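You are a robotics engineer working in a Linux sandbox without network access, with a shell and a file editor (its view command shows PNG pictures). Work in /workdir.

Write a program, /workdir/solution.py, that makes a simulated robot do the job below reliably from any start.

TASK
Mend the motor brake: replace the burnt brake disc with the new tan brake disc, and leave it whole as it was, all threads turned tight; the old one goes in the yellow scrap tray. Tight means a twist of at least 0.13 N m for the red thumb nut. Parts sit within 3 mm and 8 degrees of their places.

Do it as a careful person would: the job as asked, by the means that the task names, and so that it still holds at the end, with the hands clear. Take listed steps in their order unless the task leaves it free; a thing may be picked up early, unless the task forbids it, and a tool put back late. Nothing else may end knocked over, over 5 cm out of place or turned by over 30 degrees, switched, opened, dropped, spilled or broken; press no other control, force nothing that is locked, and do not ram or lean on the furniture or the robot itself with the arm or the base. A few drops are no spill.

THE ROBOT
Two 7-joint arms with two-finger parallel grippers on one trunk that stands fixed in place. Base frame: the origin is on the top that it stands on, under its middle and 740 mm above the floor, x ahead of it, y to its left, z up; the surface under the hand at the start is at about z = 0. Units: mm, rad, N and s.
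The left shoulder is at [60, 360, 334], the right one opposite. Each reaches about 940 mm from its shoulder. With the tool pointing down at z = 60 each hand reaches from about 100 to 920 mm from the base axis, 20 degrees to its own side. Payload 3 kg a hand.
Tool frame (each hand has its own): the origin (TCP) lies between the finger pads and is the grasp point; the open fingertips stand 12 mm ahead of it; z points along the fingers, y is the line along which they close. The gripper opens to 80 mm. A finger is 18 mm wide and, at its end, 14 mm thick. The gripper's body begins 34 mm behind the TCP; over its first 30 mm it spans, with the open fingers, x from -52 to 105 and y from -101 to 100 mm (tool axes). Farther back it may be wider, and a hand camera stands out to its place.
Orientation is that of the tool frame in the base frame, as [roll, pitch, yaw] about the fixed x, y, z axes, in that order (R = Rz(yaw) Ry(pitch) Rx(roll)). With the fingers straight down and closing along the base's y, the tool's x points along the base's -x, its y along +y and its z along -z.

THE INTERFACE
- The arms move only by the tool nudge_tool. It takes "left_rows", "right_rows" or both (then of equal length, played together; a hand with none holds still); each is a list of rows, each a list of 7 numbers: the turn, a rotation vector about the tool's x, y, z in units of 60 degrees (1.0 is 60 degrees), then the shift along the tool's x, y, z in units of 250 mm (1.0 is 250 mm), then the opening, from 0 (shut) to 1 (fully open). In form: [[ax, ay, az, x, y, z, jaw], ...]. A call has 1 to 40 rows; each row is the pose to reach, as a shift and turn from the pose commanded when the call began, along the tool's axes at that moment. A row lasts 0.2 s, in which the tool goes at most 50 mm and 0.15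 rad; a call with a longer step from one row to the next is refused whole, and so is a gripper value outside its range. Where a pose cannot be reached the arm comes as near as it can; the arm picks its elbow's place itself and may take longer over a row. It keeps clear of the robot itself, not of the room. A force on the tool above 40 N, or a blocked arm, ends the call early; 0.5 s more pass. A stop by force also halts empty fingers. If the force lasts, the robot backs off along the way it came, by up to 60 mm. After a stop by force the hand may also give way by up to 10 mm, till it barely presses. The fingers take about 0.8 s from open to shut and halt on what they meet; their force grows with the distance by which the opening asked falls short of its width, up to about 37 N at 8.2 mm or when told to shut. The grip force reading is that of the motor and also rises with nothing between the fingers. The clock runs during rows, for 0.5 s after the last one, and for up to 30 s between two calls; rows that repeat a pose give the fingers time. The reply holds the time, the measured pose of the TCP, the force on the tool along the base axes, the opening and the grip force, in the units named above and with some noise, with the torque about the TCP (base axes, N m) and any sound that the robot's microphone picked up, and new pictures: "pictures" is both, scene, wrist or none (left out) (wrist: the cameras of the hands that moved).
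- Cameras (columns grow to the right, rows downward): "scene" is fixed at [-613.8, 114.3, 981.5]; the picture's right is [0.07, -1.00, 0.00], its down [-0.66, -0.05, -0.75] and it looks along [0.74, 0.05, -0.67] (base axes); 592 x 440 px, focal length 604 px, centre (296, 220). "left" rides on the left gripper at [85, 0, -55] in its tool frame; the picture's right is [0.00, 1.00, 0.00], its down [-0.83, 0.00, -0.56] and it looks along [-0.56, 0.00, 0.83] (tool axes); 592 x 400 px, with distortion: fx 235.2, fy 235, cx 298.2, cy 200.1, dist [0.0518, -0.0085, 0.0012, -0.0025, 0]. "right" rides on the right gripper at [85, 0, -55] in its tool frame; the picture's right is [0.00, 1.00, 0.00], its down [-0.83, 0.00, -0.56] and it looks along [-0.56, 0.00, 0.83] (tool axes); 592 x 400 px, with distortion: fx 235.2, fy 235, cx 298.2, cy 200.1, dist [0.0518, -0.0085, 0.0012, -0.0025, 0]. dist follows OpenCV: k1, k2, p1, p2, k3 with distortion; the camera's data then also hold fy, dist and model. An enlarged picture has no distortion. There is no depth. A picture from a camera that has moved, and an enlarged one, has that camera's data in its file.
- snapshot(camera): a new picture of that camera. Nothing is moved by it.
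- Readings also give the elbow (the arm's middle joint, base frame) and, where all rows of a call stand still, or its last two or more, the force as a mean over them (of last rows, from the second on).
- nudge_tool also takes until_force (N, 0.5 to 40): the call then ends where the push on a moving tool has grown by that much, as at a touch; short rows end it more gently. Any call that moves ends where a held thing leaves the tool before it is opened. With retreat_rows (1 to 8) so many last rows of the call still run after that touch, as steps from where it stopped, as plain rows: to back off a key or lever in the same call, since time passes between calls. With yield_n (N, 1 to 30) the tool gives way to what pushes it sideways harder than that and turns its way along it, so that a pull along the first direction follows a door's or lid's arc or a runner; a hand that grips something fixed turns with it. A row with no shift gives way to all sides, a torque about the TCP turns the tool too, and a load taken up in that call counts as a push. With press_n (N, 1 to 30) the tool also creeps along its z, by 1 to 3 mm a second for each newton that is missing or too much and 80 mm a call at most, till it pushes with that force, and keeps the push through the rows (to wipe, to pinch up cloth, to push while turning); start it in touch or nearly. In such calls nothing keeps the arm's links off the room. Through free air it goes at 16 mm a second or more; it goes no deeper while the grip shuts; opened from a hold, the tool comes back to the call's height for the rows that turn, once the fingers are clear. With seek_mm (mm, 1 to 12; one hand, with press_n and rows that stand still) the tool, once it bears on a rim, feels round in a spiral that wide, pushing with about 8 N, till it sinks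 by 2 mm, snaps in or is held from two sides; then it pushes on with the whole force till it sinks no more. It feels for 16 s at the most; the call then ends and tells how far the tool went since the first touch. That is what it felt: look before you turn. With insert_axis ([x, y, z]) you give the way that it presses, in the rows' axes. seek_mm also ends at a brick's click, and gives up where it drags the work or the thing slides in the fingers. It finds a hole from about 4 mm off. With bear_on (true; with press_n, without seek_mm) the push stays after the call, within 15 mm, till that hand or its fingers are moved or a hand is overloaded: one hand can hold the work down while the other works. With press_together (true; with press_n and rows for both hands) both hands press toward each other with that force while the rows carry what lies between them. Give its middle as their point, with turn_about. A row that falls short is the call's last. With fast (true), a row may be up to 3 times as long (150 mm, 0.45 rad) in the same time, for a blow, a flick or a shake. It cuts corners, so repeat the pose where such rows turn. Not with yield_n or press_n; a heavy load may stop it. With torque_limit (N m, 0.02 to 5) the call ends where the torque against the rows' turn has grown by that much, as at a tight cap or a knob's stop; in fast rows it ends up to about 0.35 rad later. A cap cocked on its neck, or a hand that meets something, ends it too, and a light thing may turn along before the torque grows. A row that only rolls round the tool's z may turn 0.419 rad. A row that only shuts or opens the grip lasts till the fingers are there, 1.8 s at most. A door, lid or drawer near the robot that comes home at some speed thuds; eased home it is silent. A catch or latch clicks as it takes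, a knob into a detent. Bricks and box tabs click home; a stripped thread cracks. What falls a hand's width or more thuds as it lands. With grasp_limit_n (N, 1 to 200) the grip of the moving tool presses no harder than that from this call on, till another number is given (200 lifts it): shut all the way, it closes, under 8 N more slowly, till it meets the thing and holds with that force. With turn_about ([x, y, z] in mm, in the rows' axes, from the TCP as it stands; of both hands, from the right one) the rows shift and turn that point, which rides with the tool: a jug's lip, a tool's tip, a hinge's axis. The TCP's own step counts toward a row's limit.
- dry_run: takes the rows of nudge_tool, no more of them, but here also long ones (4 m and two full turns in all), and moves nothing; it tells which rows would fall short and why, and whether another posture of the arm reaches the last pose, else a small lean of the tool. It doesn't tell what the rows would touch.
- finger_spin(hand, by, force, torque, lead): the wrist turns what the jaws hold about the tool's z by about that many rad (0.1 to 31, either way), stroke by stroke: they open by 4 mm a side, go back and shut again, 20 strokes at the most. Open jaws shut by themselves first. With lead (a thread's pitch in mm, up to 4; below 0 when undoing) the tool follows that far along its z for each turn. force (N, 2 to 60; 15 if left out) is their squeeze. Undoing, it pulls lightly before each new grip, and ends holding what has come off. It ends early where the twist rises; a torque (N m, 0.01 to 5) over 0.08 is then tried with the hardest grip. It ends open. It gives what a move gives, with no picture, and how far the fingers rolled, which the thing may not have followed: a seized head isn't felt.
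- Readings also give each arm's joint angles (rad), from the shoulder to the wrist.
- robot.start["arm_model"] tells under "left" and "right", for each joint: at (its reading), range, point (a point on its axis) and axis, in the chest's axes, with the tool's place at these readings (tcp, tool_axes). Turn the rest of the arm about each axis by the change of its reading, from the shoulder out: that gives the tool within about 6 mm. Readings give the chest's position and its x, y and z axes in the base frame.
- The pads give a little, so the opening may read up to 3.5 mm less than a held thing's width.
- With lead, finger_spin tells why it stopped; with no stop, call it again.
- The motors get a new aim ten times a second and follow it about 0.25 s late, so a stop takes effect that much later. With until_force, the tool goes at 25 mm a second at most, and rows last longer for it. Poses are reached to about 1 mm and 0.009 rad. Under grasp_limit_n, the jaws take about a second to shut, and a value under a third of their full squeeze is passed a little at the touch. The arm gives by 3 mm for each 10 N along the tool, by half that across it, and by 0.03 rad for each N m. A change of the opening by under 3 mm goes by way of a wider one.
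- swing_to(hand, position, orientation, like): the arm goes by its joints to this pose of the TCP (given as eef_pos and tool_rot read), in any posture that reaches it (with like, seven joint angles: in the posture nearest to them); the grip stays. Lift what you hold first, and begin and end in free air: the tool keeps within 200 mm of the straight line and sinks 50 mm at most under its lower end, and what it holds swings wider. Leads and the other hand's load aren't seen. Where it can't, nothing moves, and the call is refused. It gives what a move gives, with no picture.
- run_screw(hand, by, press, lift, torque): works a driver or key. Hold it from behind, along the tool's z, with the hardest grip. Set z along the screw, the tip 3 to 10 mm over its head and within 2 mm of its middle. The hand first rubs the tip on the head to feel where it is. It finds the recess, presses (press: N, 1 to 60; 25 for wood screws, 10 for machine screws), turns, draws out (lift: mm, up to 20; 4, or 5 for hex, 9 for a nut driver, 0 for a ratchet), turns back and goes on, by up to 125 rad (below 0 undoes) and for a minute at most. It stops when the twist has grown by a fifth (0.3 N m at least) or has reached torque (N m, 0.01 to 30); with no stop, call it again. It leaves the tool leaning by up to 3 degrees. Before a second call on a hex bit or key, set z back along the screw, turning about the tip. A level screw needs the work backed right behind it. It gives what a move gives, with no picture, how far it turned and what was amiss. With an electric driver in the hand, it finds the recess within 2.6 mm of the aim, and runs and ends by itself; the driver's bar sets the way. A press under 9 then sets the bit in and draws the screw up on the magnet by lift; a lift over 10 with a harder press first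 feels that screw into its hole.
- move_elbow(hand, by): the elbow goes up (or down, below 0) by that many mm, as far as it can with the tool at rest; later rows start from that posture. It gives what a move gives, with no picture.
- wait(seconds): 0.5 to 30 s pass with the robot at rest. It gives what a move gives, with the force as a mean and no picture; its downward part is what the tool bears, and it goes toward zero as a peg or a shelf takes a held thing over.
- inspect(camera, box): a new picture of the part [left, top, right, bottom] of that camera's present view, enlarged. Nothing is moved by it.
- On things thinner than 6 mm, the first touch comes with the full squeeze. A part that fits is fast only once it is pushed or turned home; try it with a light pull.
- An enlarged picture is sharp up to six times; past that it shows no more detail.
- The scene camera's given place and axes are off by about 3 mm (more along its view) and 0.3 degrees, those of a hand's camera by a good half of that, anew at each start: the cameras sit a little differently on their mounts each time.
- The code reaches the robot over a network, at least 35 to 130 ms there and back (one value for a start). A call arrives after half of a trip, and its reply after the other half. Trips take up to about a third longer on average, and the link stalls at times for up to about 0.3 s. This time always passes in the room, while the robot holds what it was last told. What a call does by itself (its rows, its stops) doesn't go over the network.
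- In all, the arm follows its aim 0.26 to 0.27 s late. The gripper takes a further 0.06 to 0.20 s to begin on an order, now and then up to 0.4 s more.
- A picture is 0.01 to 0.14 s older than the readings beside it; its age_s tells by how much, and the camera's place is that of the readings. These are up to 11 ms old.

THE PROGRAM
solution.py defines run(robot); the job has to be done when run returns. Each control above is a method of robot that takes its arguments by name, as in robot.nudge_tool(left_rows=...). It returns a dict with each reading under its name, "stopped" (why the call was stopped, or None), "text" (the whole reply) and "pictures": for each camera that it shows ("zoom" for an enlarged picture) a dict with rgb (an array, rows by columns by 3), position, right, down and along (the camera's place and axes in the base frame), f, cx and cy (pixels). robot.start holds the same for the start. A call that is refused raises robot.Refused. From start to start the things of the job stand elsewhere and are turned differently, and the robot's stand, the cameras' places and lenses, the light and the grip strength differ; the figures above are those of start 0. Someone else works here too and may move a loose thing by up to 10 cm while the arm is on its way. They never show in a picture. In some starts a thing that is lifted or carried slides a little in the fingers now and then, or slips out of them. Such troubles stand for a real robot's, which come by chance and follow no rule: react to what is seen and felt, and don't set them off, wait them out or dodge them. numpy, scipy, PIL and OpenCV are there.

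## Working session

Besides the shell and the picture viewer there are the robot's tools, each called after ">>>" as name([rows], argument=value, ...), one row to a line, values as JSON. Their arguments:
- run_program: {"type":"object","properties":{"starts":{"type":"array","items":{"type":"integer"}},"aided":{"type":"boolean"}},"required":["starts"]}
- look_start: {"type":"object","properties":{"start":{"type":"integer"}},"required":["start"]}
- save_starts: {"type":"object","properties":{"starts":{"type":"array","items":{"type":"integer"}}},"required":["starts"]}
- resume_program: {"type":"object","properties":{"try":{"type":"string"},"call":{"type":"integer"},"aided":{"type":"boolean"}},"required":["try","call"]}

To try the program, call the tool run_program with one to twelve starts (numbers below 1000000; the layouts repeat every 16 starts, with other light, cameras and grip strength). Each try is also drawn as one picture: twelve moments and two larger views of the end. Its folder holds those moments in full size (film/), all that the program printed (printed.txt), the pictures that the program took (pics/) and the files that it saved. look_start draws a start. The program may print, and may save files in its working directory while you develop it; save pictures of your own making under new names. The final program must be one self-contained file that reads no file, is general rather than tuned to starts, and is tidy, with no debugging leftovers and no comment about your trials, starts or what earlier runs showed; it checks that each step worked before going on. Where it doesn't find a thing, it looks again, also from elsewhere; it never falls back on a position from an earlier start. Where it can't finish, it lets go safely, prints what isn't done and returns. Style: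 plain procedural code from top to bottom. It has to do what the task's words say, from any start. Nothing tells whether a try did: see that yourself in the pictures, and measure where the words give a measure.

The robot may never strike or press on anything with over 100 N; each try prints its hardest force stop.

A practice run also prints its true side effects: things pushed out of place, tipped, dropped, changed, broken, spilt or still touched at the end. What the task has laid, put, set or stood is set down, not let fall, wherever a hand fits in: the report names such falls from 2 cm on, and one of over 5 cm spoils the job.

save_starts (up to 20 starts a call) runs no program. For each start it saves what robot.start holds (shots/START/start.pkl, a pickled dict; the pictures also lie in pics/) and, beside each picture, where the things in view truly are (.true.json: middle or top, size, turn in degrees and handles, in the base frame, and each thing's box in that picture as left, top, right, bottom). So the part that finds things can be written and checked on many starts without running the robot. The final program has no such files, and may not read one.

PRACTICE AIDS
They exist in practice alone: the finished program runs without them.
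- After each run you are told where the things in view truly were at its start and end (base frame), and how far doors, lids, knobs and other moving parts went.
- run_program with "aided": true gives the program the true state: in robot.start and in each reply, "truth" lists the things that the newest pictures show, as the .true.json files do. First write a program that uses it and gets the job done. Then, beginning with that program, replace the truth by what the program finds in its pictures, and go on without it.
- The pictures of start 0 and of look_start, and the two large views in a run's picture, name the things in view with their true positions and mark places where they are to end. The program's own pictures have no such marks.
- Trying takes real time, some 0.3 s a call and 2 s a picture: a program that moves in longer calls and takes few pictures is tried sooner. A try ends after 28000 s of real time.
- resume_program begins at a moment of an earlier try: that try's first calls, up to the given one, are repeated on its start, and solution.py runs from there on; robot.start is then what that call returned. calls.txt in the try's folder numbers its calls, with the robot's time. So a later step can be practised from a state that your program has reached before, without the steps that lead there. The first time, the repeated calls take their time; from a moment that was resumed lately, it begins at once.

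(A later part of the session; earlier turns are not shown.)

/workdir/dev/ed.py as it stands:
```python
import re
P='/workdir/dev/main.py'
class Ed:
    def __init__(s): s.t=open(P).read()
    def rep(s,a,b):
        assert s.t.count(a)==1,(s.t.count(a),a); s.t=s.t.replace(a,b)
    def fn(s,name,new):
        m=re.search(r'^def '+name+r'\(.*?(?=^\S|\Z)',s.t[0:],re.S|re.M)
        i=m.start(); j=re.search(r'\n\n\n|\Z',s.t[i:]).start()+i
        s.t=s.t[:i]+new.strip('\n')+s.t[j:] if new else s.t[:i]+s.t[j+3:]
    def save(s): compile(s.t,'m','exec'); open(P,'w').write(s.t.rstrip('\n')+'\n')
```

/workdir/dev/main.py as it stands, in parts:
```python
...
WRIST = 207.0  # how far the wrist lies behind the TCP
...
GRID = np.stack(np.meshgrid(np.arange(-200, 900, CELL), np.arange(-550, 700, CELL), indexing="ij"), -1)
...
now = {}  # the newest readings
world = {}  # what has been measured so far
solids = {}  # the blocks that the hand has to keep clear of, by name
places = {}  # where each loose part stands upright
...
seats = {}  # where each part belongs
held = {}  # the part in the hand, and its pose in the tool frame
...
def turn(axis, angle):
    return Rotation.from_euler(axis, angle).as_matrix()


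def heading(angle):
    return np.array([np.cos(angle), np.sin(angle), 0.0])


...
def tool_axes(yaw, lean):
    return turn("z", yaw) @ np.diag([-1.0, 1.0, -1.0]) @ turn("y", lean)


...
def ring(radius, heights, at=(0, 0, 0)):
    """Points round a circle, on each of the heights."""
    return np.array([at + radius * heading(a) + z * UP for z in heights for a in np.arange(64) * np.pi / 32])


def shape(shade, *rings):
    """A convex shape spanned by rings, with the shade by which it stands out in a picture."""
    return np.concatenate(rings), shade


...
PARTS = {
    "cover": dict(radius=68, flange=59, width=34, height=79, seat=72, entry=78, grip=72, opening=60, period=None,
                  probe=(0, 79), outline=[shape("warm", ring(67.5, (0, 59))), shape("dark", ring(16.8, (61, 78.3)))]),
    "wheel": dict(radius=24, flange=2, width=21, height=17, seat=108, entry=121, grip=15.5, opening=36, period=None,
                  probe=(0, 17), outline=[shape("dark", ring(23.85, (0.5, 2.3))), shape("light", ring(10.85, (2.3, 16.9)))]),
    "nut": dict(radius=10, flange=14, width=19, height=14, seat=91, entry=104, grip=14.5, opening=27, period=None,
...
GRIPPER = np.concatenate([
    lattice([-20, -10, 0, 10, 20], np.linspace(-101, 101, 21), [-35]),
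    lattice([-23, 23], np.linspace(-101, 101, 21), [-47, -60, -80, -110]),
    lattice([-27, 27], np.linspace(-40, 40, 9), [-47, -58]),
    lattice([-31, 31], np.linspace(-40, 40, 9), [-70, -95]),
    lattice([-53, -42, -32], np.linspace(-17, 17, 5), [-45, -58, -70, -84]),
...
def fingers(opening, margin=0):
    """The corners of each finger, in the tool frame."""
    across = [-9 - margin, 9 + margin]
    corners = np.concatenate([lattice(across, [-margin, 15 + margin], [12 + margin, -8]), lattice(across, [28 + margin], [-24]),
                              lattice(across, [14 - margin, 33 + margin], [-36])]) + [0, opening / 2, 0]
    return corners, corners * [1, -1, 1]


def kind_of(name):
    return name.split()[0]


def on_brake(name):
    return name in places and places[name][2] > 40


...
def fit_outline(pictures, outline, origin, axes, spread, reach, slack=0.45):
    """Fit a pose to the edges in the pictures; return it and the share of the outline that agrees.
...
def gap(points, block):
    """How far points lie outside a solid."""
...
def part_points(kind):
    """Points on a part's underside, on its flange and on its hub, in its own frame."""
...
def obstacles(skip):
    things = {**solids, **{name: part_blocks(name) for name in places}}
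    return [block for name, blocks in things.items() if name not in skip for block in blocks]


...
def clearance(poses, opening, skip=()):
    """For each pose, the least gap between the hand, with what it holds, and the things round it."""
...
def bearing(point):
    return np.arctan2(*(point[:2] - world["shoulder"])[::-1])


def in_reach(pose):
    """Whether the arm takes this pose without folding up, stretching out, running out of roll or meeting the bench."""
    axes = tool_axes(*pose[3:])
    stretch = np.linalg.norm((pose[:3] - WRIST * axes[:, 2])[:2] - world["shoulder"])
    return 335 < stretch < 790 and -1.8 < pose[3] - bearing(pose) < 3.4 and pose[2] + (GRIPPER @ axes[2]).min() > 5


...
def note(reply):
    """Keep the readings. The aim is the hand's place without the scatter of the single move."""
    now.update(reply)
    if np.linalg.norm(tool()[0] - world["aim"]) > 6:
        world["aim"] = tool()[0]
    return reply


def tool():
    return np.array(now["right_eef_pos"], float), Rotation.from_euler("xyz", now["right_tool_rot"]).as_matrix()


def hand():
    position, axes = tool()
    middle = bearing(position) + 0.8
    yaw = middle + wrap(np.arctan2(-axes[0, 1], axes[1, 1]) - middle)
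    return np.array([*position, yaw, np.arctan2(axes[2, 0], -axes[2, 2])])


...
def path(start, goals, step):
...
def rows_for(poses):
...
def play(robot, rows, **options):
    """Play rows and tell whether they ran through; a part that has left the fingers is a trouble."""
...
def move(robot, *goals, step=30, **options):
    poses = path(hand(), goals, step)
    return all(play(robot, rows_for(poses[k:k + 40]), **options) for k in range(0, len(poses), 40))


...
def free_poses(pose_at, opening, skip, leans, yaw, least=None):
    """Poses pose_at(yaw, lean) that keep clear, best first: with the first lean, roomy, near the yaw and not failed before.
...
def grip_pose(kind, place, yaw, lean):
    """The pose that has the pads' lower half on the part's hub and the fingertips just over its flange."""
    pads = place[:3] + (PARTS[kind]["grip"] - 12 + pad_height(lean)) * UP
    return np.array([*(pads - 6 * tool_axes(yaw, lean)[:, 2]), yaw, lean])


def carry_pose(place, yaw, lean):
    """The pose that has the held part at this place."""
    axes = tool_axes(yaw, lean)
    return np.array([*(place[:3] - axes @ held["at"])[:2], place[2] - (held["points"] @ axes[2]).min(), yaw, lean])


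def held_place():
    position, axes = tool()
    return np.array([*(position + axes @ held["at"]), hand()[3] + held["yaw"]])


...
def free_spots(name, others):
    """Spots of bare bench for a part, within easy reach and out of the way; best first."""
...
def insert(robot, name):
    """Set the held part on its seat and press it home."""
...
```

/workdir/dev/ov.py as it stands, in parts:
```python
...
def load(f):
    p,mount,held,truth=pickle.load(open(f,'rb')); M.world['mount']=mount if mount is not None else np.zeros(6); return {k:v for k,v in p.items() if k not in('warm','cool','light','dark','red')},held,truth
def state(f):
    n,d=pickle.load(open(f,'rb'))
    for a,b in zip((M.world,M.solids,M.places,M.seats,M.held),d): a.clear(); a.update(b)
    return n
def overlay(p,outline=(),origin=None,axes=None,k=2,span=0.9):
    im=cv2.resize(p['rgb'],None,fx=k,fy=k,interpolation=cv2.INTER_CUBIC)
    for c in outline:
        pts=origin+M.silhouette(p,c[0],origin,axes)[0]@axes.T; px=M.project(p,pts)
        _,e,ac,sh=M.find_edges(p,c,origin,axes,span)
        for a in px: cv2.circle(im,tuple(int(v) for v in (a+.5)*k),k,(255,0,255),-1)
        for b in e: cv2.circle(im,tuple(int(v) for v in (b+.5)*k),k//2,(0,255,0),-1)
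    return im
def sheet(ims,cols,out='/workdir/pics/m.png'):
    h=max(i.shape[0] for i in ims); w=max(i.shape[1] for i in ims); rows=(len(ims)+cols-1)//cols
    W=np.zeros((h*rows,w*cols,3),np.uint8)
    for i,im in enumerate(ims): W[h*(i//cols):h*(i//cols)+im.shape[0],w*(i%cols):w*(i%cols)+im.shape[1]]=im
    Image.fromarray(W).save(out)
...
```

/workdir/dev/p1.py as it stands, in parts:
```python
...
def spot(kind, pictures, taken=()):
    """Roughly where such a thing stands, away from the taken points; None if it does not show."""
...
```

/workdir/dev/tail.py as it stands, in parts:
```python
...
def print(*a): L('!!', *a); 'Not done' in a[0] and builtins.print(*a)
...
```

```bash
cd /workdir; grep -h "stopped" runs/033_start43/log.txt | grep -v "touch\|torque\|twist" | cut -c1-230 | head; for s in 41 42 39; do echo "#$s"; grep -A14 "===== 12" runs/033_start$s/log.txt | cut -c1-200; done; echo; sed -n '/ 203 456.0 LANDED/,/ 231 489.6 EXAM/p' runs/033_start47/log.txt | cut -c1-220
```

```text
 252 508.4 > 5 {'press_n': 10, 'seek_mm': 4} stopped in row 5 it sank and bears again, or is held from tw [222.4, 116.6, 99.3] F [-0.4, -4.5, 6.2] T 0.01 [] w 25.3
 271 541.8 > 5 {'press_n': 10, 'seek_mm': 4} stopped in row 5 it sank and bears again, or is held from tw [222.9, 117.1, 104.9] F [0.6, 0.3, -2.6] T -0.01 [] w 45.5
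 290 574.8 > 5 {'press_n': 10, 'seek_mm': 4} stopped in row 5 it sank and bears again, or is held from tw [257.0, 82.5, 110.8] F [-0.4, -0.1, 0.7] T 0.01 [-128.0] w 19.0
 343 712.1 > 5 {'press_n': 10, 'seek_mm': 4} stopped in row 5 it sank and bears again, or is held from tw [235.2, 164.6, 111.3] F [-0.3, -0.1, 0.9] T 0.0 [-83.0] w 19.0
 391 837.6 > 5 {'press_n': 10, 'seek_mm': 4} stopped in row 5 it sank and bears again, or is held from tw [175.1, 103.9, 110.1] F [-0.7, -1.0, 0.1] T 0.02 [-137.0] w 18.5
 426 940.7 > 19 {'until_force': 3} stopped in row 17 the force on the tool passed its limit at [176.0, 105.0, 117.3] F [0.5, 0.3, 1.2] T 0.01 [-126.0] w 5.5
 505 1072.3 > 5 {'press_n': 10, 'seek_mm': 4} stopped in row 5 it sank and bears again, or is held from tw {'heard': 'snap'} [221.5, 115.5, 123.9] F [-0.2, -0.4, -0.2] T -0.06 [] w 20.9
#41
 259 517.1 ===== 12 refit the pressure plate real 867 wall 195
 263 523.4 approach (([365.95, -1.99, 19. , 1.73, 0. ]), 'q', ([ 1.2, 0.3, -0.3, 2.5, 0.2, 0.4, -1. ]), '')
 264 523.4 fit_outline [366.32 -2.63 0. ] [ 0.  0. -51.75] 0.62
 265 523.4 > 16 {'until_force': 4} stopped in row 16 touch was asked; the commanded pose now li [365.9, -3.1, 28.8] F [0.8, -1.0, 1.0] T 0.02 [] w 56.3
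 265 527.3 !! refit the pressure plate: the hand met something over the plate
 270 534.0 approach (([379.92, 52.33, 196.04, 1.33, 0.4 ]), 'q', ([ 1.2, 0.3, -0.3, 2. , -0.1, 1.2, -0.4]), '')
 274 538.1 approach (([408.95, -43.65, 195.25, 2.38, -0.2 ]), 'q', ([ 1. , 0. , -0.3, 2.5, 0.3, 0.7, -1.9]), '')
 278 543.4 approach (([311.12, -23.93, 195.25, 0.37, -0.2 ]), 'q', ([ 0.8, -0.2, 0.2, 2.8, -0.2, 0.4, 0.7]), '')
 279 543.4 EXAM plate [366. -3. 8.] 25 3 -> None true [([325.0, 11.0, 9.0], 0)] 3s
 284 551.4 approach (([322. , 79.22, 196.04, 1.45, 0.4 ]), 'q', ([ 0.9, 0.3, 0.1, 2. , -0.2, 1.2, -0.3]), '')
 288 555.6 approach (([362.74, -12.41, 195.25, 2.5 , -0.2 ]), 'q', ([ 0.7, -0. , 0.1, 2.5, 0.3, 0.7, -1.9]), '')
 292 560.9 approach (([263.21, -5. , 195.25, 0.49, -0.2 ]), 'q', ([ 0.5, -0.3, 0.6, 2.8, 0.1, 0.4, 0.6]), '')
 293 560.9 EXAM plate [315. 23. 8.] 25 3 -> (([316.1, 20.8, 9.6]), 0) true [([325.0, 11.0, 9.0], 0)] 3s
 297 569.6 approach (([316.13, 20.78, 19. , 1.67, 0. ]), 'q', ([ 0.5, 0.3, 0.4, 2.5, -0.3, 0.4, -0.5]), '')
 300 573.0 approach (([323.02, 76.98, 196.04, 1.45, 0.4 ]), 'q', ([ 0.7, 0.3, 0.4, 2. , -0.3, 1.2, -0.2]), '')
#42
 260 528.8 ===== 12 refit the pressure plate real 896 wall 213
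 264 534.4 approach (([385.74, 45.34, 19. , 1.76, 0. ]), 'q', ([ 1.1, 0.4, -0.2, 2.3, 0.2, 0.5, -1. ]), '')
 265 534.4 fit_outline [385.71 45.95 0. ] [ 0. 0. 10.72] 0.67
 267 539.8 !! refit the pressure plate: the fingers did not close on the plate
 273 548.0 approach (([456.23, 160.32, 196.04, 1.34, 0.4 ]), 'q', ([ 1.2, 0.7, -0.3, 1.3, 0. , 1.5, -0.4]), '')
 277 552.5 approach (([492.84, 72.82, 195.25, 2.56, -0.2 ]), 'q', ([ 0.8, 0.4, -0. , 1.9, 0.2, 0.9, -2. ]), '')
 281 558.2 approach (([388.39, 83.21, 195.25, 0.38, -0.2 ]), 'q', ([ 1.3, 0.2, -0.4, 2.3, -0.1, 0.5, 0.7]), '')
 282 558.2 EXAM plate [443. 105. 8.] 25 3 -> (([441.8, 106. , 10. ]), 0) true [([453.0, 109.0, 9.0], 0)] 5s
 286 567.6 approach (([441.77, 105.95, 19. , 1.67, 0. ]), 'q', ([ 0.9, 0.5, -0. , 2. , 0. , 0.6, -0.8]), '')
 287 567.6 fit_outline [441.32 106.46 0. ] [ 0. 0. 15.89] 0.66
 289 573.0 grasp ('plate', ([-0.49, 0. , 19.9 ]), (-0.0), 45.3, 47.4, [0.1, 0.0, 0.8])
 292 577.9 approach (([222.39, 117.06, 105.9 , 0.6 , 0. ]), 'q', ([1.2, 0.2, 0. , 2.4, 0. , 0.6, 0.6]), ('HELD', 'plate', ([ 8.1, -9.2, 0.1]), 1, 45.3))
 294 579.5 > 16 {'until_force': 4} stopped in row 6 touch was asked; the commanded pose now lie [222.2, 117.2, 123.5] F [0.9, -0.5, -1.8] T 0.03 [] w 45.3
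 295 581.4 > 5 {'press_n': 10, 'seek_mm': 4} stopped in row 5 it sank and bears again, or is held from tw [223.0, 117.2, 105.6] F [0.8, 0.5, -2.3] T 0.04 [] w 45.3
 295 584.4 feel_in [ 0.61 0.14 -0.3 0.01 -0.01]
#39
 265 525.0 ===== 12 refit the pressure plate real 909 wall 249
 269 530.6 approach (([484.69, 187.94, 19. , 2.04, 0. ]), 'q', ([ 0.6, 0.8, 0.4, 1.6, -0.4, 0.8, -0.9]), '')
 270 530.6 fit_outline [483.7 187.21 0. ] [ 0.  0. -79.85] 0.58
 273 534.1 approach (([471.62, 243.02, 196.04, 1.8 , 0.4 ]), 'q', ([ 0.9, 1. , 0.2, 0.8, -0.4, 1.6, -0.7]), '')
 276 537.0 approach (([528.9 , 148.62, 195.25, 2.41, -0.2 ]), 'q', ([ 0.3, 0.7, 0.5, 1.6, -0.1, 1. , -1.5]), '')
 280 542.3 approach (([430.37, 164.49, 195.25, 0.41, -0.2 ]), 'q', ([ 0.9, 0.4, 0.1, 2. , -0.2, 0.6, 0.7]), '')
 281 542.3 EXAM plate [485. 188. 8.] 25 3 -> (([484.7, 187.2, 9.7]), 2) true [([487.0, 175.0, 9.0], 0)] 4s
 285 551.0 approach (([484.52, 187.24, 19. , 2.04, 0. ]), 'q', ([ 0.6, 0.8, 0.4, 1.6, -0.4, 0.8, -0.9]), '')
 287 556.4 grasp ('plate', ([-0.24, -0. , 18.8 ]), (-0.01), 45.4, 42.2, [0.7, 0.5, -0.9])
 290 561.5 approach (([292.57, 187.44, 105.09, 0.55, 0. ]), 'q', ([ 0.9, 0.4, 0.3, 2. , -0.2, 0.7, 0.7]), ('HELD', 'plate', ([-12.1, -3.3, -0.4]), 0, 45.4))
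 292 563.1 > 16 {'until_force': 4} stopped in row 7 touch was asked; the commanded pose now lie [292.7, 188.5, 122.9] F [-0.1, -0.6, -1.8] T 0.0 [] w 45.4
 293 565.0 > 5 {'press_n': 10, 'seek_mm': 4} stopped in row 5 it sank and bears again, or is held from tw [293.2, 187.9, 104.9] F [0.2, 0.2, -1.8] T 0.03 [] w 45.4
 293 568.0 feel_in [ 0.63 0.46 -0.19 0. -0.01]
 298 574.1 > 26 {'until_force': 3} stopped in row 21 touch was asked; the commanded pose now li [292.9, 187.7, 103.3] F [0.0, 0.0, 0.5] T -0.01 [] w 56.3
 299 579.7 feel_height ('plate', (0.3))

 203 456.0 LANDED plate [([231.0, 108.0, 95.0], -134.0, 0)]
 203 456.0 !! take off the pressure plate: the plate slipped out of the fingers
 210 466.7 approach (([ 88.9 , 34.75, 196.04, 1.92, 0.4 ]), 'q', ([-0.1, 0.2, 1.7, 2.4, -0.4, 1.2, -0.1]), '')
 213 466.7 > 10 {} stopped in row 10 the arm was blocked (forearm on something [144.7, -12.0, 194.3] F [0.0, 0.6, 0.2] T -0.01 [] w 80.1
 214 470.9 > 10 {} stopped in row 1 the arm was blocked (forearm on something o [144.9, -12.5, 193.9] F [0.0, 0.6, 0.1] T 0.0 [] w 80.1
 214 473.0 !! take off the pressure plate: the hand met something on its way
 216 473.7 > 3 {} stopped in row 3 the arm was blocked (forearm on something o [143.8, -12.8, 220.0] F [-0.5, 0.3, 0.5] T 0.0 [] w 80.1
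 221 479.4 approach (([213.3 , 171.81, 307.27, 1.73, 0.4 ]), 'q', ([ 0.4, 0.5, 1.1, 1.7, -0.5, 1.6, -0.1]), '')
 225 482.2 elbow [239.3, -378.0, 604.4] -> [133.7, -333.5, 652.4] tcp [ 0. 0.1 -0.1]
 226 484.6 approach (([288.33, 90.68, 302.89, 2.78, -0.2 ]), 'q', ([-0.9, 0.2, 2. , 2.2, 0. , 1. , -1.7]), '')
 230 489.6 approach (([171.42, 66.7 , 302.89, 0.77, -0.2 ]), 'q', ([-1.1, 0.4, 2.5, 2.6, -0.5, 0.9, 0.9]), '')
 231 489.6 EXAM plate [222. 116. 99.] 66 3 -> (([222.3, 115.7, 94.9]), 1) true [([231.0, 108.0, 95.0], 0)] 3s
```

```bash
cd /workdir; python3 - <<'E'
import sys,glob; sys.path.insert(0,'/workdir/dev')
from ov import *
state('runs/033_start33/state_11.pkl'); print({k:[(b[0].round(),b[1],b[2]) for b in v] for k,v in M.solids.items()},M.places)
at=np.array([402.,-44,0,0])
for lean in (0,-0.18,-0.42):
    ps=np.array([M.grip_pose('disc',at,y,lean) for y in np.arange(-1,4,.5)]); print(lean,M.clearance(ps,38,['disc']).round(),[M.in_reach(p) for p in ps])
state('runs/033_start35/state_11.pkl'); print({k:[(b[0].round(),b[1],b[2]) for b in v] for k,v in M.solids.items()},M.places)
M.places.pop('disc'); print(len(M.free_spots('disc',M.places)),M.free_spots('disc',M.places)[:5])
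E
```

```text
{'robot': [(array([0., 0.]), 45, 100), (array([0., 0.]), 70, 1), (array([ 60., 360.]), 60, 400), (array([ 60., 360.]), 100, 10), (array([  60., -360.]), 100, 10)], 'leaflet': [(array([656.,  85.]), 14, 275)], 'tray': [(array([180., -27.]), 3, 31), (array([ 91., -34.]), 3, 31), (array([  84., -123.]), 3, 31), (array([ 173., -116.]), 3, 31)], 'brake': [(array([223., 117.]), 82, 12), (array([223., 117.]), 68, 78), (array([223., 117.]), 10, 122), (array([258.,  83.]), 6, 87), (array([258.,  83.]), 4, 105), (array([236., 165.]), 6, 87), (array([236., 165.]), 4, 105), (array([176., 105.]), 6, 87), (array([176., 105.]), 4, 105)], 'clutter': [(array([288., -85.]), 17, 19)]} {'disc': array([113.8, 233.6,   0. ,   0. ]), 'cover': array([501.36, 233.51,   0.  ,   0.04]), 'wheel': array([314.49,  -7.28,   0.  ,  -0.12]), 'nut 1': array([357.69,  71.3 ,   0.  ,  -0.14]), 'nut 2': array([358.09, 143.96,   0.  ,   0.64]), 'nut 3': array([241.24, -18.84,   0.  ,  -3.17]), 'plate': array([303.95, 286.32,   0.  ,  -0.21]), 'burnt disc': array([135.74, -71.45,   4.  ,   0.  ])}
0 [-58. -58. -58. -58. -58. -58. -58. -58. -58. -58.] [np.True_, np.True_, np.True_, np.True_, np.True_, np.True_, np.True_, np.True_, np.True_, np.True_]
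-0.18 [-26. -28. -31. -23. -25. -36. -52. -71. -83. -69.] [np.True_, np.True_, np.True_, np.True_, np.True_, np.True_, np.True_, np.True_, np.True_, np.True_]
-0.42 [ -14.    3.    8.   12.   21.  -14.  -41.  -84. -120.  -88.] [np.True_, np.True_, np.True_, np.True_, np.True_, np.True_, np.True_, np.True_, np.True_, np.True_]
{'robot': [(array([0., 0.]), 45, 100), (array([0., 0.]), 70, 1), (array([ 60., 360.]), 60, 400), (array([ 60., 360.]), 100, 10), (array([  60., -360.]), 100, 10)], 'leaflet': [(array([527., 114.]), 14, 275)], 'tray': [(array([175., -25.]), 3, 31), (array([ 86., -32.]), 3, 31), (array([  80., -121.]), 3, 31), (array([ 169., -114.]), 3, 31)], 'brake': [(array([222., 116.]), 82, 12), (array([222., 116.]), 68, 78), (array([222., 116.]), 10, 122), (array([257.,  82.]), 6, 87), (array([257.,  82.]), 4, 105), (array([235., 164.]), 6, 87), (array([235., 164.]), 4, 105), (array([175., 103.]), 6, 87), (array([175., 103.]), 4, 105)], 'clutter': [(array([286., -86.]), 17, 19), (array([ 60., 223.]), 17, 19), (array([-56., 176.]), 17, 19)]} {'disc': array([167.5, 204.5,   0. ,   0. ]), 'cover': array([422.63, 287.68,   0.  ,  -0.01]), 'wheel': array([268.54, 258.46,   0.  ,  -0.95]), 'nut 1': array([284.51, 331.08,   0.  ,  -1.07]), 'nut 2': array([ 97.84, 142.79,   0.  ,  -1.7 ]), 'nut 3': array([322.4 , 376.87,   0.  ,  -4.32]), 'plate': array([ 393.6 , -234.58,    0.  ,   -0.79]), 'burnt disc': array([130.4 , -72.71,   4.  ,  -0.  ])}
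200 [array([286., -28.,   0.]), array([295., -28.,   0.]), array([277., -28.,   0.]), array([286., -19.,   0.]), array([277., -19.,   0.])]
```

```bash
cd /workdir; ls runs/032_start10/film runs/032_start10/pics | tr '\n' ' '; tail -4 runs/032_start10/log.txt | cut -c1-200; grep -B12 " 203 456.0 LANDED" runs/033_start47/log.txt | cut -c1-200; grep elbow runs/033_start*/log.txt | awk -F'[][,]' '{print (844-$2+$3)/1.414, $2,$3,$4}' | sort -n | head -5
```

```text
runs/032_start10/film: 00_0s.png 01_20s.png 02_38s.png 03_56s.png 04_75s.png 05_91s.png 06_121s.png 07_154s.png 08_197s.png 09_233s.png 10_272s.png 11_316s.png  runs/032_start10/pics: 000_left.json 000_left.png 000_right.json 000_right.png 000_scene.json 000_scene.png 007_right.json 007_right.png 010_right.json 010_right.png 014_right.json 014_right.png 017_right.json 017_right.png 022_zoom.json 022_zoom.png 026_zoom.json 026_zoom.png 044_zoom.json 044_zoom.png 049_zoom.json 049_zoom.png 054_zoom.json 054_zoom.png 058_zoom.json 058_zoom.png 063_zoom.json 063_zoom.png 075_scene.json 075_scene.png 078_right.json 078_right.png 083_zoom.json 083_zoom.png 087_zoom.json 087_zoom.png 093_zoom.json 093_zoom.png 113_zoom.json 113_zoom.png 117_zoom.json 117_zoom.png 122_zoom.json 122_zoom.png 170_scene.json 170_scene.png 173_right.json 173_right.png 178_zoom.json 178_zoom.png 183_zoom.json 183_zoom.png 188_zoom.json 188_zoom.png 193_right.json 193_right.png 196_right.json 196_right.png 199_right.json 199_right.png 202_right.json 202_right.png 207_zoom.json 207_zoom.png 211_zoom.json 211_zoom.png 214_zoom.json 214_zoom.png  201 307.1 !! take off nut 1: the hand met something on its way
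 201 307.1 !! Not done: take off nut 1
 202 307.1 > 29 {'until_force': 4} stopped in row 20 touch was asked; the commanded pose now li [375.7, 64.0, 34.1] F [0.4, 0.4, 0.3] T 0.0 [-170.0] w 18.8
 206 316.4 ===== end real 686 wall 113
 152 319.9 approach (([174.91, 103.25, 105.5 , 2.57, 0. ]), 'q', ([ 0.4, 0.2, 0.9, 2.5, -0.4, 0.6, -1. ]), '')
 183 414.5 comes_off (True, [0.0, -0.4, -0.9])
 184 415.2 grasp ('nut 3', ([-0.8 , -0. , 14.29]), (0.01), 18.7, 37.0, [-0.3, -0.2, 0.2])
 188 434.2 elbow [227.7, -318.2, 610.2] -> [175.5, -270.3, 624.0] tcp [-0.3 0. -0.1]
 189 436.7 approach (([358.61, -1.28, 14.3 , 2.71, 0.01]), 'q', ([ 0.5, 0.4, 0.3, 2.5, -0.4, 0.3, -1.5]), ('HELD', 'nut 3', ([ 0.7, -0.5, -0.7]), 1, 18.7))
 191 438.5 > 15 {'until_force': 3} stopped in row 7 touch was asked; the commanded pose now lie [358.8, -1.8, 15.5] F [0.7, -0.6, 0.2] T 0.02 [-146.0] w 18.7
 191 440.5 lower (True_, (1.1989451830774591))
 193 442.6 ===== 8 take off the pressure plate real 786 wall 211
 197 448.6 approach (([222.24, 115.93, 105. , 2.63, 0. ]), 'q', ([ 0.6, 0.2, 0.7, 2.4, -0.2, 0.6, -1.3]), '')
 199 453.9 grasp ('plate', ([ 0.49, 0. , 18.79]), (0.0), 45.7, 36.6, [-0.7, 0.2, 0.1])
 201 453.9 > 10 {} stopped in row 7 the held thing left the tool; the commanded [277.2, 184.2, 158.4] F [0.8, -0.1, -0.3] T 0.04 [] w 0.0
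 201 456.0 SLIP plate from [222.5 117.4 104.8 2.64 0. ] at [277.2 184.2 158.4 2.22 0. ]
 203 456.0 LANDED plate [([231.0, 108.0, 95.0], -134.0, 0)]
107.072 215.3  -477.3  598.4
125.248 198.7  -468.2  609.1
131.966 195.2  -462.2  613.6
153.819 157.2  -469.3  625.3
160.325 239.3  -378.0  604.4
```

View /workdir/runs/032_start10/film.png

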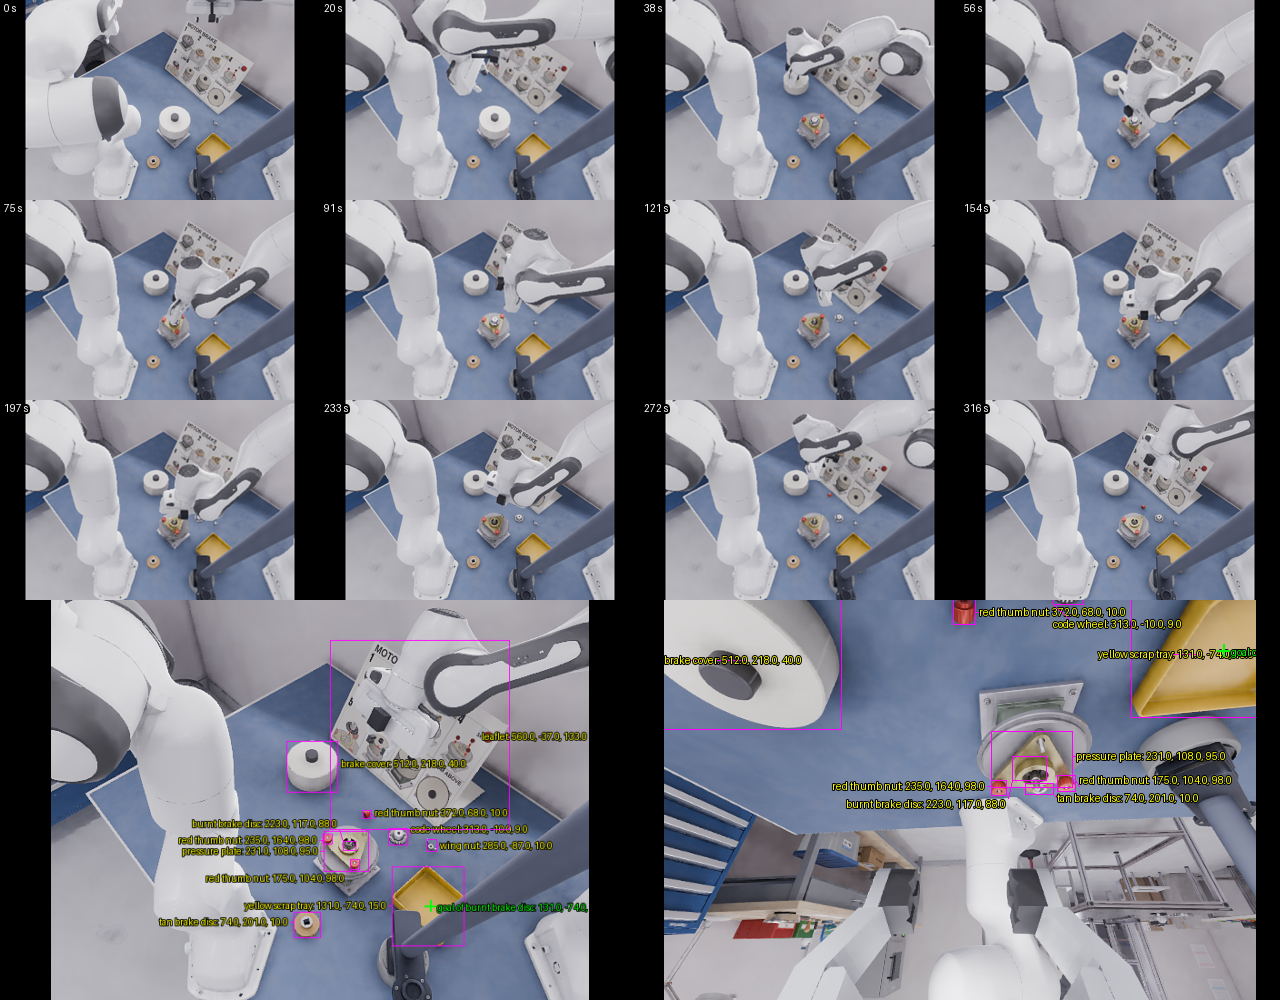

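```bash
cd /workdir; python3 - <<'E'
import sys,glob; sys.path.insert(0,'/workdir/dev')
from ov import *
ims=[]
for d,n,at,yaw in [(42,265,[385.71,45.95,0],10.72),(42,287,[441.32,106.46,0],15.89),(41,264,[366.32,-2.63,0],-51.75),(39,270,[483.7,187.21,0],-79.85)]:
    p,h,t=load(f'runs/033_start{d}/pic_{n:04d}.pkl'); print([(x['centre'],x['yaw']) for x in t if 'plate' in x['name']])
    ims.append(overlay(p,M.PARTS['plate']['outline'],np.array(at,float),M.turn('z',np.radians(yaw)),k=2)[::1,::1])
sheet([cv2.resize(i,None,fx=.7,fy=.7) for i in ims],2)
E
```

```text
[([398.0, 47.0, 9.0], -79.0)]
[([453.0, 109.0, 9.0], -74.0)]
[([371.0, -12.0, 9.0], -142.0)]
[([487.0, 175.0, 9.0], -170.0)]
```

View /workdir/pics/m.png

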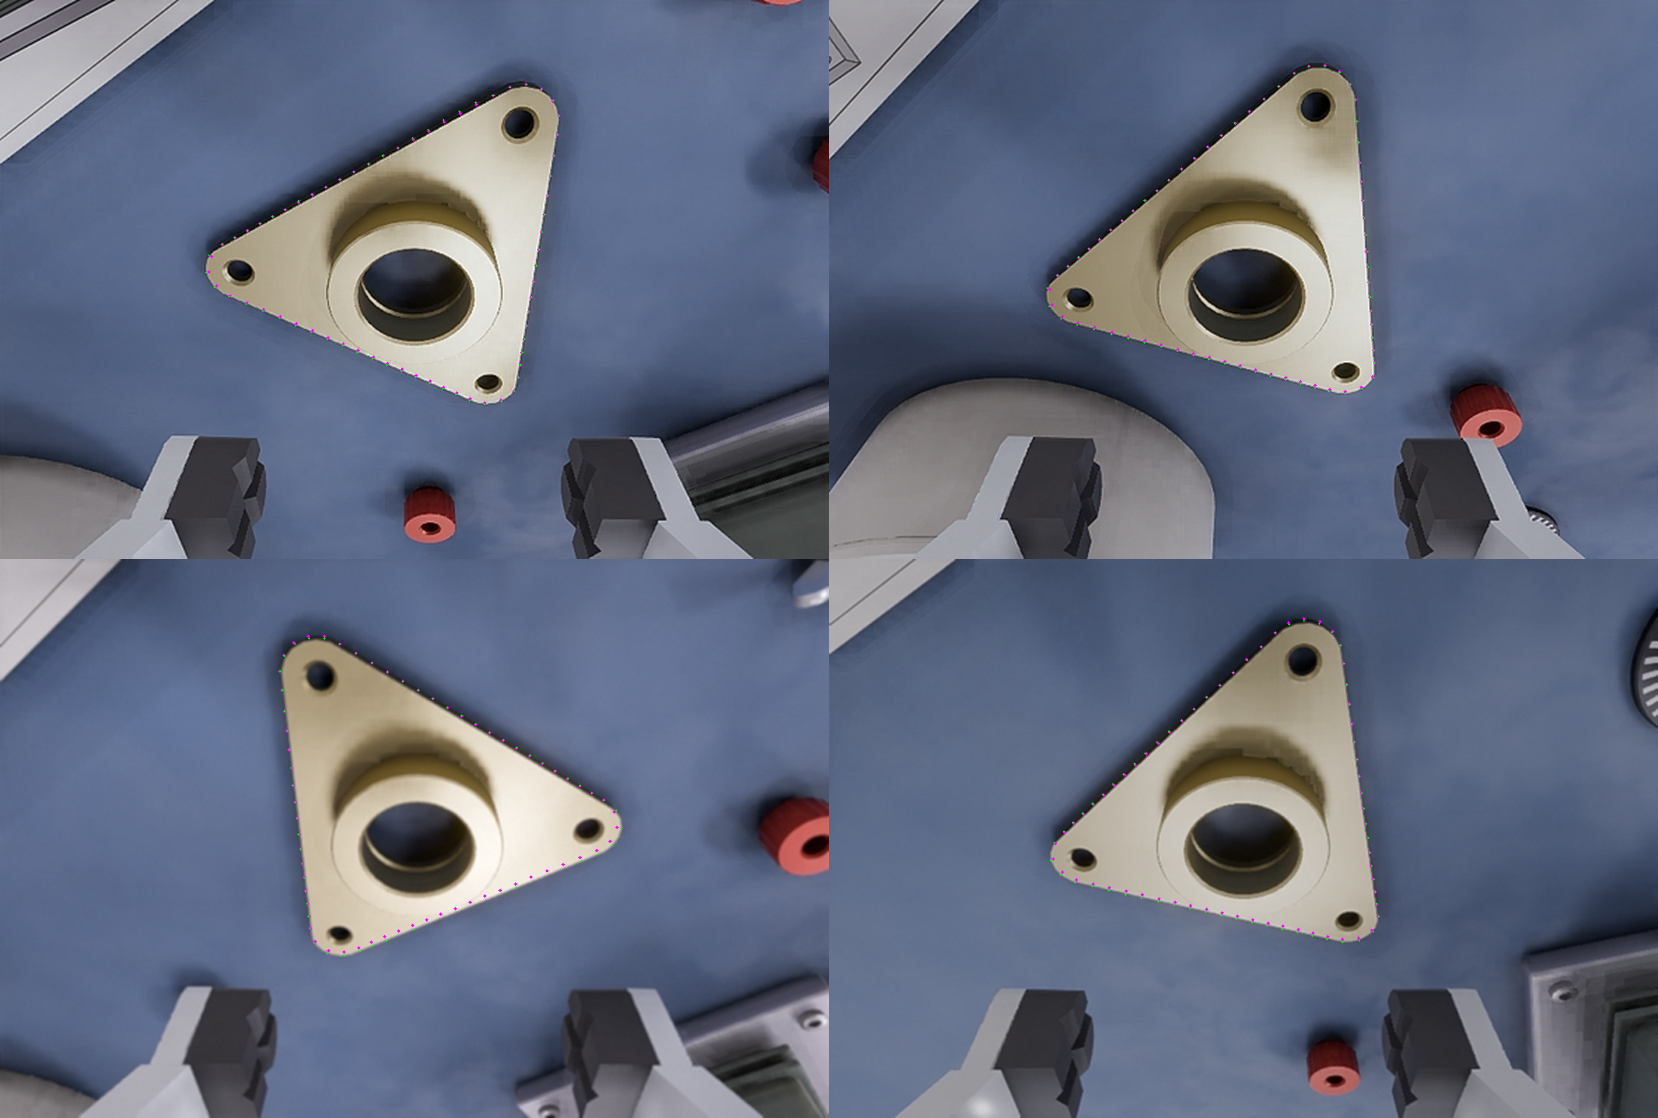

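```bash
cd /workdir; cat > /tmp/d3.py <<'E'
import sys,glob,re; sys.path.insert(0,'/workdir/dev')
from ov import *
cases=[]
for d in sorted(glob.glob('runs/033_start*'))+sorted(glob.glob('runs/032_start*')):
    t=open(d+'/log.txt').read()
    if '===== 12' not in t: continue
    t=t.split('===== 12')[1].split('=====')[0]
    for m in re.finditer(r'^ *(\d+) [\d.]+ fit_outline \[(.*?)\] \[(.*?)\] ([\d.]+)',t,re.M):
        cases.append((f'{d}/pic_{int(m[1]):04d}.pkl',np.array(m[2].split(),float),np.radians(float(m[3].split()[2]))))
for hs,r in [((1,3.7),9),((4.7,),9),((3.5,4.7),9),((4.7,),9.2),((2.5,4.8),9),((5,),9)]:
    o=[M.shape('warm',*[M.ring(r,hs,49*M.heading(k*M.THIRD)) for k in range(3)])]; sh=[]; er=[]
    for f,at,yaw in cases:
        p,h,t=load(f); a,ax,s=M.fit_outline([p],o,at,M.turn('z',yaw),[8,8,0,0,0,.2],4); sh.append(round(s,2))
        x=[x for x in t if 'plate' in x['name']][0]; c=np.array(x['centre'])-12.25*M.heading(np.radians(x['yaw']+90)); er.append(((c-a)@M.turn('z',np.arctan2(-p['tool'][1][0,1],p['tool'][1][1,1])))[:2])
    print(hs,r,np.array(sh),np.mean(sh).round(2),np.mean(er,0),np.std(er,0))
E
python3 /tmp/d3.py; grep -B4 -A3 "426 940.7" runs/033_start43/log.txt | cut -c1-200; grep -h feel_height runs/033_start*/log.txt | awk '{print $4,$5,$6}' | sort | uniq -c | tr '\n' ' ' | tr -d "()',"
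```

```text
(1, 3.7) 9 [0.7  0.61 0.62 0.48 0.66 0.58 0.62 0.69 0.66 0.62 0.62 0.78 0.67 0.67] 0.64 [-0.09 -0.09] [0.88 1.06]
(4.7,) 9 [1.   0.66 0.66 0.48 0.66 0.64 0.59 0.72 0.81 0.69 0.62 0.86 1.   0.62] 0.72 [ 0.83 -0.13] [0.95 1.07]
(3.5, 4.7) 9 [1.   0.69 0.83 0.55 0.7  0.72 0.62 0.95 1.   0.73 0.66 0.89 1.   0.67] 0.79 [ 0.46 -0.19] [0.87 1.06]
(4.7,) 9.2 [1.   1.   0.95 0.56 0.97 0.86 0.66 0.95 1.   0.98 0.64 0.91 1.   0.66] 0.87 [ 0.46 -0.23] [0.91 1.02]
(2.5, 4.8) 9 [1.   0.84 0.88 0.58 1.   0.88 0.66 0.95 1.   0.98 0.88 0.94 1.   1.  ] 0.9 [ 0.2  -0.11] [0.8  0.95]
(5,) 9 [1.   0.75 0.92 0.53 0.66 0.64 0.61 0.94 1.   0.84 0.66 0.89 1.   0.64] 0.79 [ 0.83 -0.27] [0.91 1.1 ]
 391 837.6 > 5 {'press_n': 10, 'seek_mm': 4} stopped in row 5 it sank and bears again, or is held from tw [175.1, 103.9, 110.1] F [-0.7, -1.0, 0.1] T 0.02 [-137.0] w 18.5
 391 843.9 feel_in [-0.69 -0.99 -0.51 0. 0. ]
 397 862.1 comes_off (False_, [4.5, -3.9, -6.0])
 422 927.8 > 34 {'torque_limit': 0.1} stopped in row 34 the torque grew by the amount asked; the c [177.0, 104.0, 106.5] F [0.1, -1.1, 1.3] T 0.05 [-126.0] w 18.7
 426 940.7 > 19 {'until_force': 3} stopped in row 17 the force on the tool passed its limit at [176.0, 105.0, 117.3] F [0.5, 0.3, 1.2] T 0.01 [-126.0] w 5.5
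 427 945.3 feel_height ('nut 3', (0.3))
 427 945.3 ===== 16 tighten nut 1 real 1483 wall 241
 430 948.1 approach (([257.19, 83.03, 105.7 , 3.19, 0. ]), 'q', ([ 0.3, 0.3, 0.9, 2.4, -0.4, 0.6, -1.8]), '')
      4 cover 0.5        4 cover 0.6        1 cover 0.7        1 cover 0.8        3 disc 0.2        3 disc 0.3        1 disc 0.4        2 disc 0.5        1 disc 0.6        2 nut 1 0.0       2 nut 1 0.1       4 nut 1 0.2       2 nut 1 0.3       1 nut 2 0.1       3 nut 2 0.2       4 nut 2 0.3       1 nut 2 0.4       1 nut 2 0.5       1 nut 3 0.2       7 nut 3 0.3       2 nut 3 0.4       4 plate 0.2        5 plate 0.3        1 plate 0.4        2 wheel 0.4        3 wheel 0.5        3 wheel 0.6        2 wheel 0.7  
```

```bash
cd /workdir; python3 - <<'E'
import sys; sys.path.insert(0,'dev')
from ed import Ed
e=Ed()
e.fn('clearance','''
def clearance(poses, opening, skip=()):
    """For each pose, the least gap between the hand, with what it holds, and the things round it."""
    body, points = np.concatenate([held.get("points", np.empty((0, 3))), *fingers(opening), GRIPPER]), []
    for pose in poses:
        hand_at = pose[:3] + body @ tool_axes(*pose[3:]).T
        forearm = hand_at[-32:] - 90 * heading(bearing(pose))
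        points.append(np.concatenate([hand_at, forearm]))
    points = np.array(points)
    return np.min([gap(points, block).min(axis=1) for block in obstacles(skip)], axis=0)
''')
e.rep('ring(70, [-150, -WRIST])[::4],','ring(70, [-150])[::4],\n    ring(55, [-WRIST])[::4],')
e.rep('ring(9, (1, 3.7), STUD','ring(9, (2.5, 4.8), STUD')
e.rep('''    spread = [8, 8, 3 * (kind == "cover"), 0, 0, 0.2 * (kind == "plate")]
    origin, axes, share = fit_outline([picture], part["outline"], place[:3], turn("z", yaw), spread, 8)
''','''    spread = [8, 8, 3 * (kind == "cover"), 0, 0, 0.2 * (kind == "plate")]
    origin, axes, share = fit_outline([picture], part["outline"], place[:3], turn("z", yaw), spread, 8, slack_of(kind))
''')
e.rep('spread, 4, max(0.45, part["radius"] / 55))','spread, 4, slack_of(kind))')
e.rep('''def contrast(''','''def slack_of(kind):
    """How far an edge may lie off a part's outline and still agree with it."""
    return max(0.45, PARTS[kind]["radius"] / 55)


def contrast(''')
e.fn('travel','''
def travel(robot, way):
    """Follow a way in short legs, lifting the elbow whenever it has swung out to the side; tell whether it was free."""
    poses = [hand()] + path(hand(), way, 30)
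    leg = 10 if np.abs(poses[-1] - poses[0])[3:].max() < 0.6 else 5
    for k in range(1, len(poses), leg):
        free = play(robot, rows_for(poses[k:k + leg]))
        if abs((now["right_elbow"][:2] - world["shoulder"]) @ heading(bearing(hand()) + np.pi / 2)[:2]) > 100:
            note(robot.move_elbow(hand="right", by=120))
        if not free:
            misses = np.linalg.norm((poses[k - 1:k + leg] - hand()) * [1, 1, 1, 200, 200], axis=1)
            move(robot, *poses[k - 1:k + misses.argmin()][::-1])
            return False
    return True
''')
e.fn('parking_poses','''
def roomy(kind, at):
    """Whether the upright hand would have room to take such a part from this spot."""
    return bool(free_poses(lambda *angles: grip_pose(kind, at, *angles), PARTS[kind]["opening"], (), [0], 0, 10))


def parking_poses(name):
    """Poses that stand the held part on the bench, leaving room for the plate while that is to come."""
    others, opening = dict(places), max(PARTS[kind_of(name)]["opening"], held["width"] + 8)
    leans = np.linspace(np.clip(held["lean"], -0.7, 1.1), 0, 12) if held["askew"] else [held["lean"]]
    if on_brake("plate"):
        others.update(next(({"plate": at} for at in free_spots("plate", others) if roomy("plate", at)), {}))
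    for at in free_spots(name, others):
        poses = free_poses(lambda *angles: carry_pose(at, *angles), opening, (), leans, hand()[3], 10)
        if poses and roomy(kind_of(name), at):
            yield from [pose for pose in poses if pose[3] - bearing(at) < 2.4][:1]
''')
e.save()
E
cat > dev/plan.py <<'E'
"""offline parking plan for each layout"""
import sys,glob; sys.path.insert(0,'/workdir/dev')
from ov import *
from scipy.spatial.transform import Rotation as R
def sethand(p): M.now.update({'right_eef_pos':p[:3],'right_tool_rot':R.from_matrix(M.tool_axes(*p[3:])).as_euler('xyz'),'right_grip_width':30}); M.world['aim']=p[:3]
def hold(name,place,lean=0,yaw=1.3):
    k=M.kind_of(name); pose=M.grip_pose(k,place,yaw,lean); sethand(pose); at=(place[:3]-pose[:3])@M.tool()[1]
    M.held.update(name=name,at=at,lean=lean,yaw=0,width=M.PARTS[k]['width'],askew=False,points=at+M.part_points(k)@M.tool_axes(0,lean)); M.places.pop(name,None)
def one(d):
    state(d+'/state_4.pkl'); out=[d[5:]]
    for name in ['cover','wheel',*M.NUTS,'plate','disc']:
        if name not in M.places: continue
        hold(name,M.places[name] if name!='cover' else M.seats['cover'],0.18*(name=='disc'))
        p=next(M.parking_poses(name),None)
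        if p is None: out.append(name+' NONE'); M.held.clear(); continue
        sethand(p); M.places[name]=M.held_place()*[1,1,0,1]; M.held.clear(); out.append(f"{name} {M.places[name][:2].round().astype(int)}")
    return ' '.join(out)
if __name__=='__main__':
    from multiprocessing import Pool
    ds=[d for d in sorted(glob.glob('runs/033_start*'))+[f'runs/032_start{k}' for k in (8,12,13)]]
    for r in Pool(2).map(one,ds): print(r)
E
time python3 dev/plan.py
```

```text
033_start32 cover [ 367 -181] wheel [439  62] nut 1 [322  44] nut 2 [403 269] nut 3 [169 116] plate [484 188] disc [358 332]
033_start33 cover [ 412 -127] wheel [376  89] nut 1 [286 -10] nut 2 [331  26] nut 3 [421 152] plate [358 251] disc [484 206]
033_start34 cover [ 403 -118] wheel [331  53] nut 1 [340 323] nut 2 [439 188] nut 3 [286 332] plate [448 296] disc [ 97 125]
033_start35 cover [ 394 -181] wheel [259 -28] nut 1 [466 251] nut 2 [313 359] nut 3 [439 305] plate [340 251] disc [ 79 134]
033_start36 cover [ 430 -100] wheel [232  44] nut 1 [358  62] nut 2 [421 242] nut 3 [304  26] plate [475 134] disc [385 314]
033_start37 cover [529  44] wheel [367 107] nut 1 [259 -37] nut 2 [376 -91] nut 3 [421 152] plate [340 242] disc [ 448 -127]
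033_start38 cover [ 421 -136] wheel [448 161] nut 1 [376  71] nut 2 [457 242] nut 3 [358 314] plate [241   8] disc [529 206]
033_start39 cover [493 -46] wheel [340  44] nut 1 [403  98] nut 2 [403 269] nut 3 [169 116] plate [484 188] disc [349 332]
033_start41 cover [547 188] wheel [349  26] nut 1 [277 -10] nut 2 [412  71] nut 3 [331 -46] plate [340 269] disc [430   8]
033_start42 cover [349 332] wheel [313 -10] nut 1 [349 179] nut 2 [241 -19] nut 3 [430 188] plate [412  80] disc [511 170]
033_start43 cover [ 376 -154] wheel [376  89] nut 1 [313   8] nut 2 [421 152] nut 3 [457 206] plate [349 260] disc [538 206]
033_start47 cover [385 314] wheel [268 -28] nut 1 [367 -91] nut 2 [430 -73] nut 3 [ 412 -136] plate [385  26] disc [511 -64]
032_start8 cover [ 403 -154] wheel [448 197] nut 1 [313  53] nut 2 [403 269] nut 3 [358 314] plate [421  53] disc [484 278]
032_start12 cover [ 403 -154] wheel [277 -28] nut 1 [448 296] nut 2 [ 97 143] nut 3 [331 368] plate [340 260] disc NONE
032_start13 cover [ 430 -100] wheel [430 251] nut 1 [358  62] nut 2 [367 305] nut 3 [160 134] plate [475 134] disc [304 350]
real	0m48.891s
user	1m12.087s
sys	0m0.822s
```

```bash
cd /workdir; cat > /tmp/d4.py <<'E'
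import sys; sys.path.insert(0,'/workdir/dev')
import plan; from ov import *
ims=[]
for d in ['runs/032_start12','runs/033_start35']:
    plan.one(d); M.places.pop('disc',None)
    im=np.dstack([(M.world['room']>0)*60]*3).astype(np.uint8); im[...,2]+=(M.world['edge']>125).astype(np.uint8)*60
    cells=np.dstack([M.GRID,np.zeros(M.GRID.shape[:2])])
    for b in M.obstacles(()): im[M.gap(cells,b)<0]=(200,120,0)
    for at in M.free_spots('disc',M.places):
        i,j=((at[:2]-M.GRID[0,0])/3).astype(int); im[i-1:i+1,j-1:j+1]=(0,255,0) if M.roomy('disc',at) else (255,0,0)
    ims.append(cv2.resize(im[::-1,::-1],None,fx=2,fy=2,interpolation=0))
sheet(ims,2)
E
python3 /tmp/d4.py
```

```text
(no output)
```

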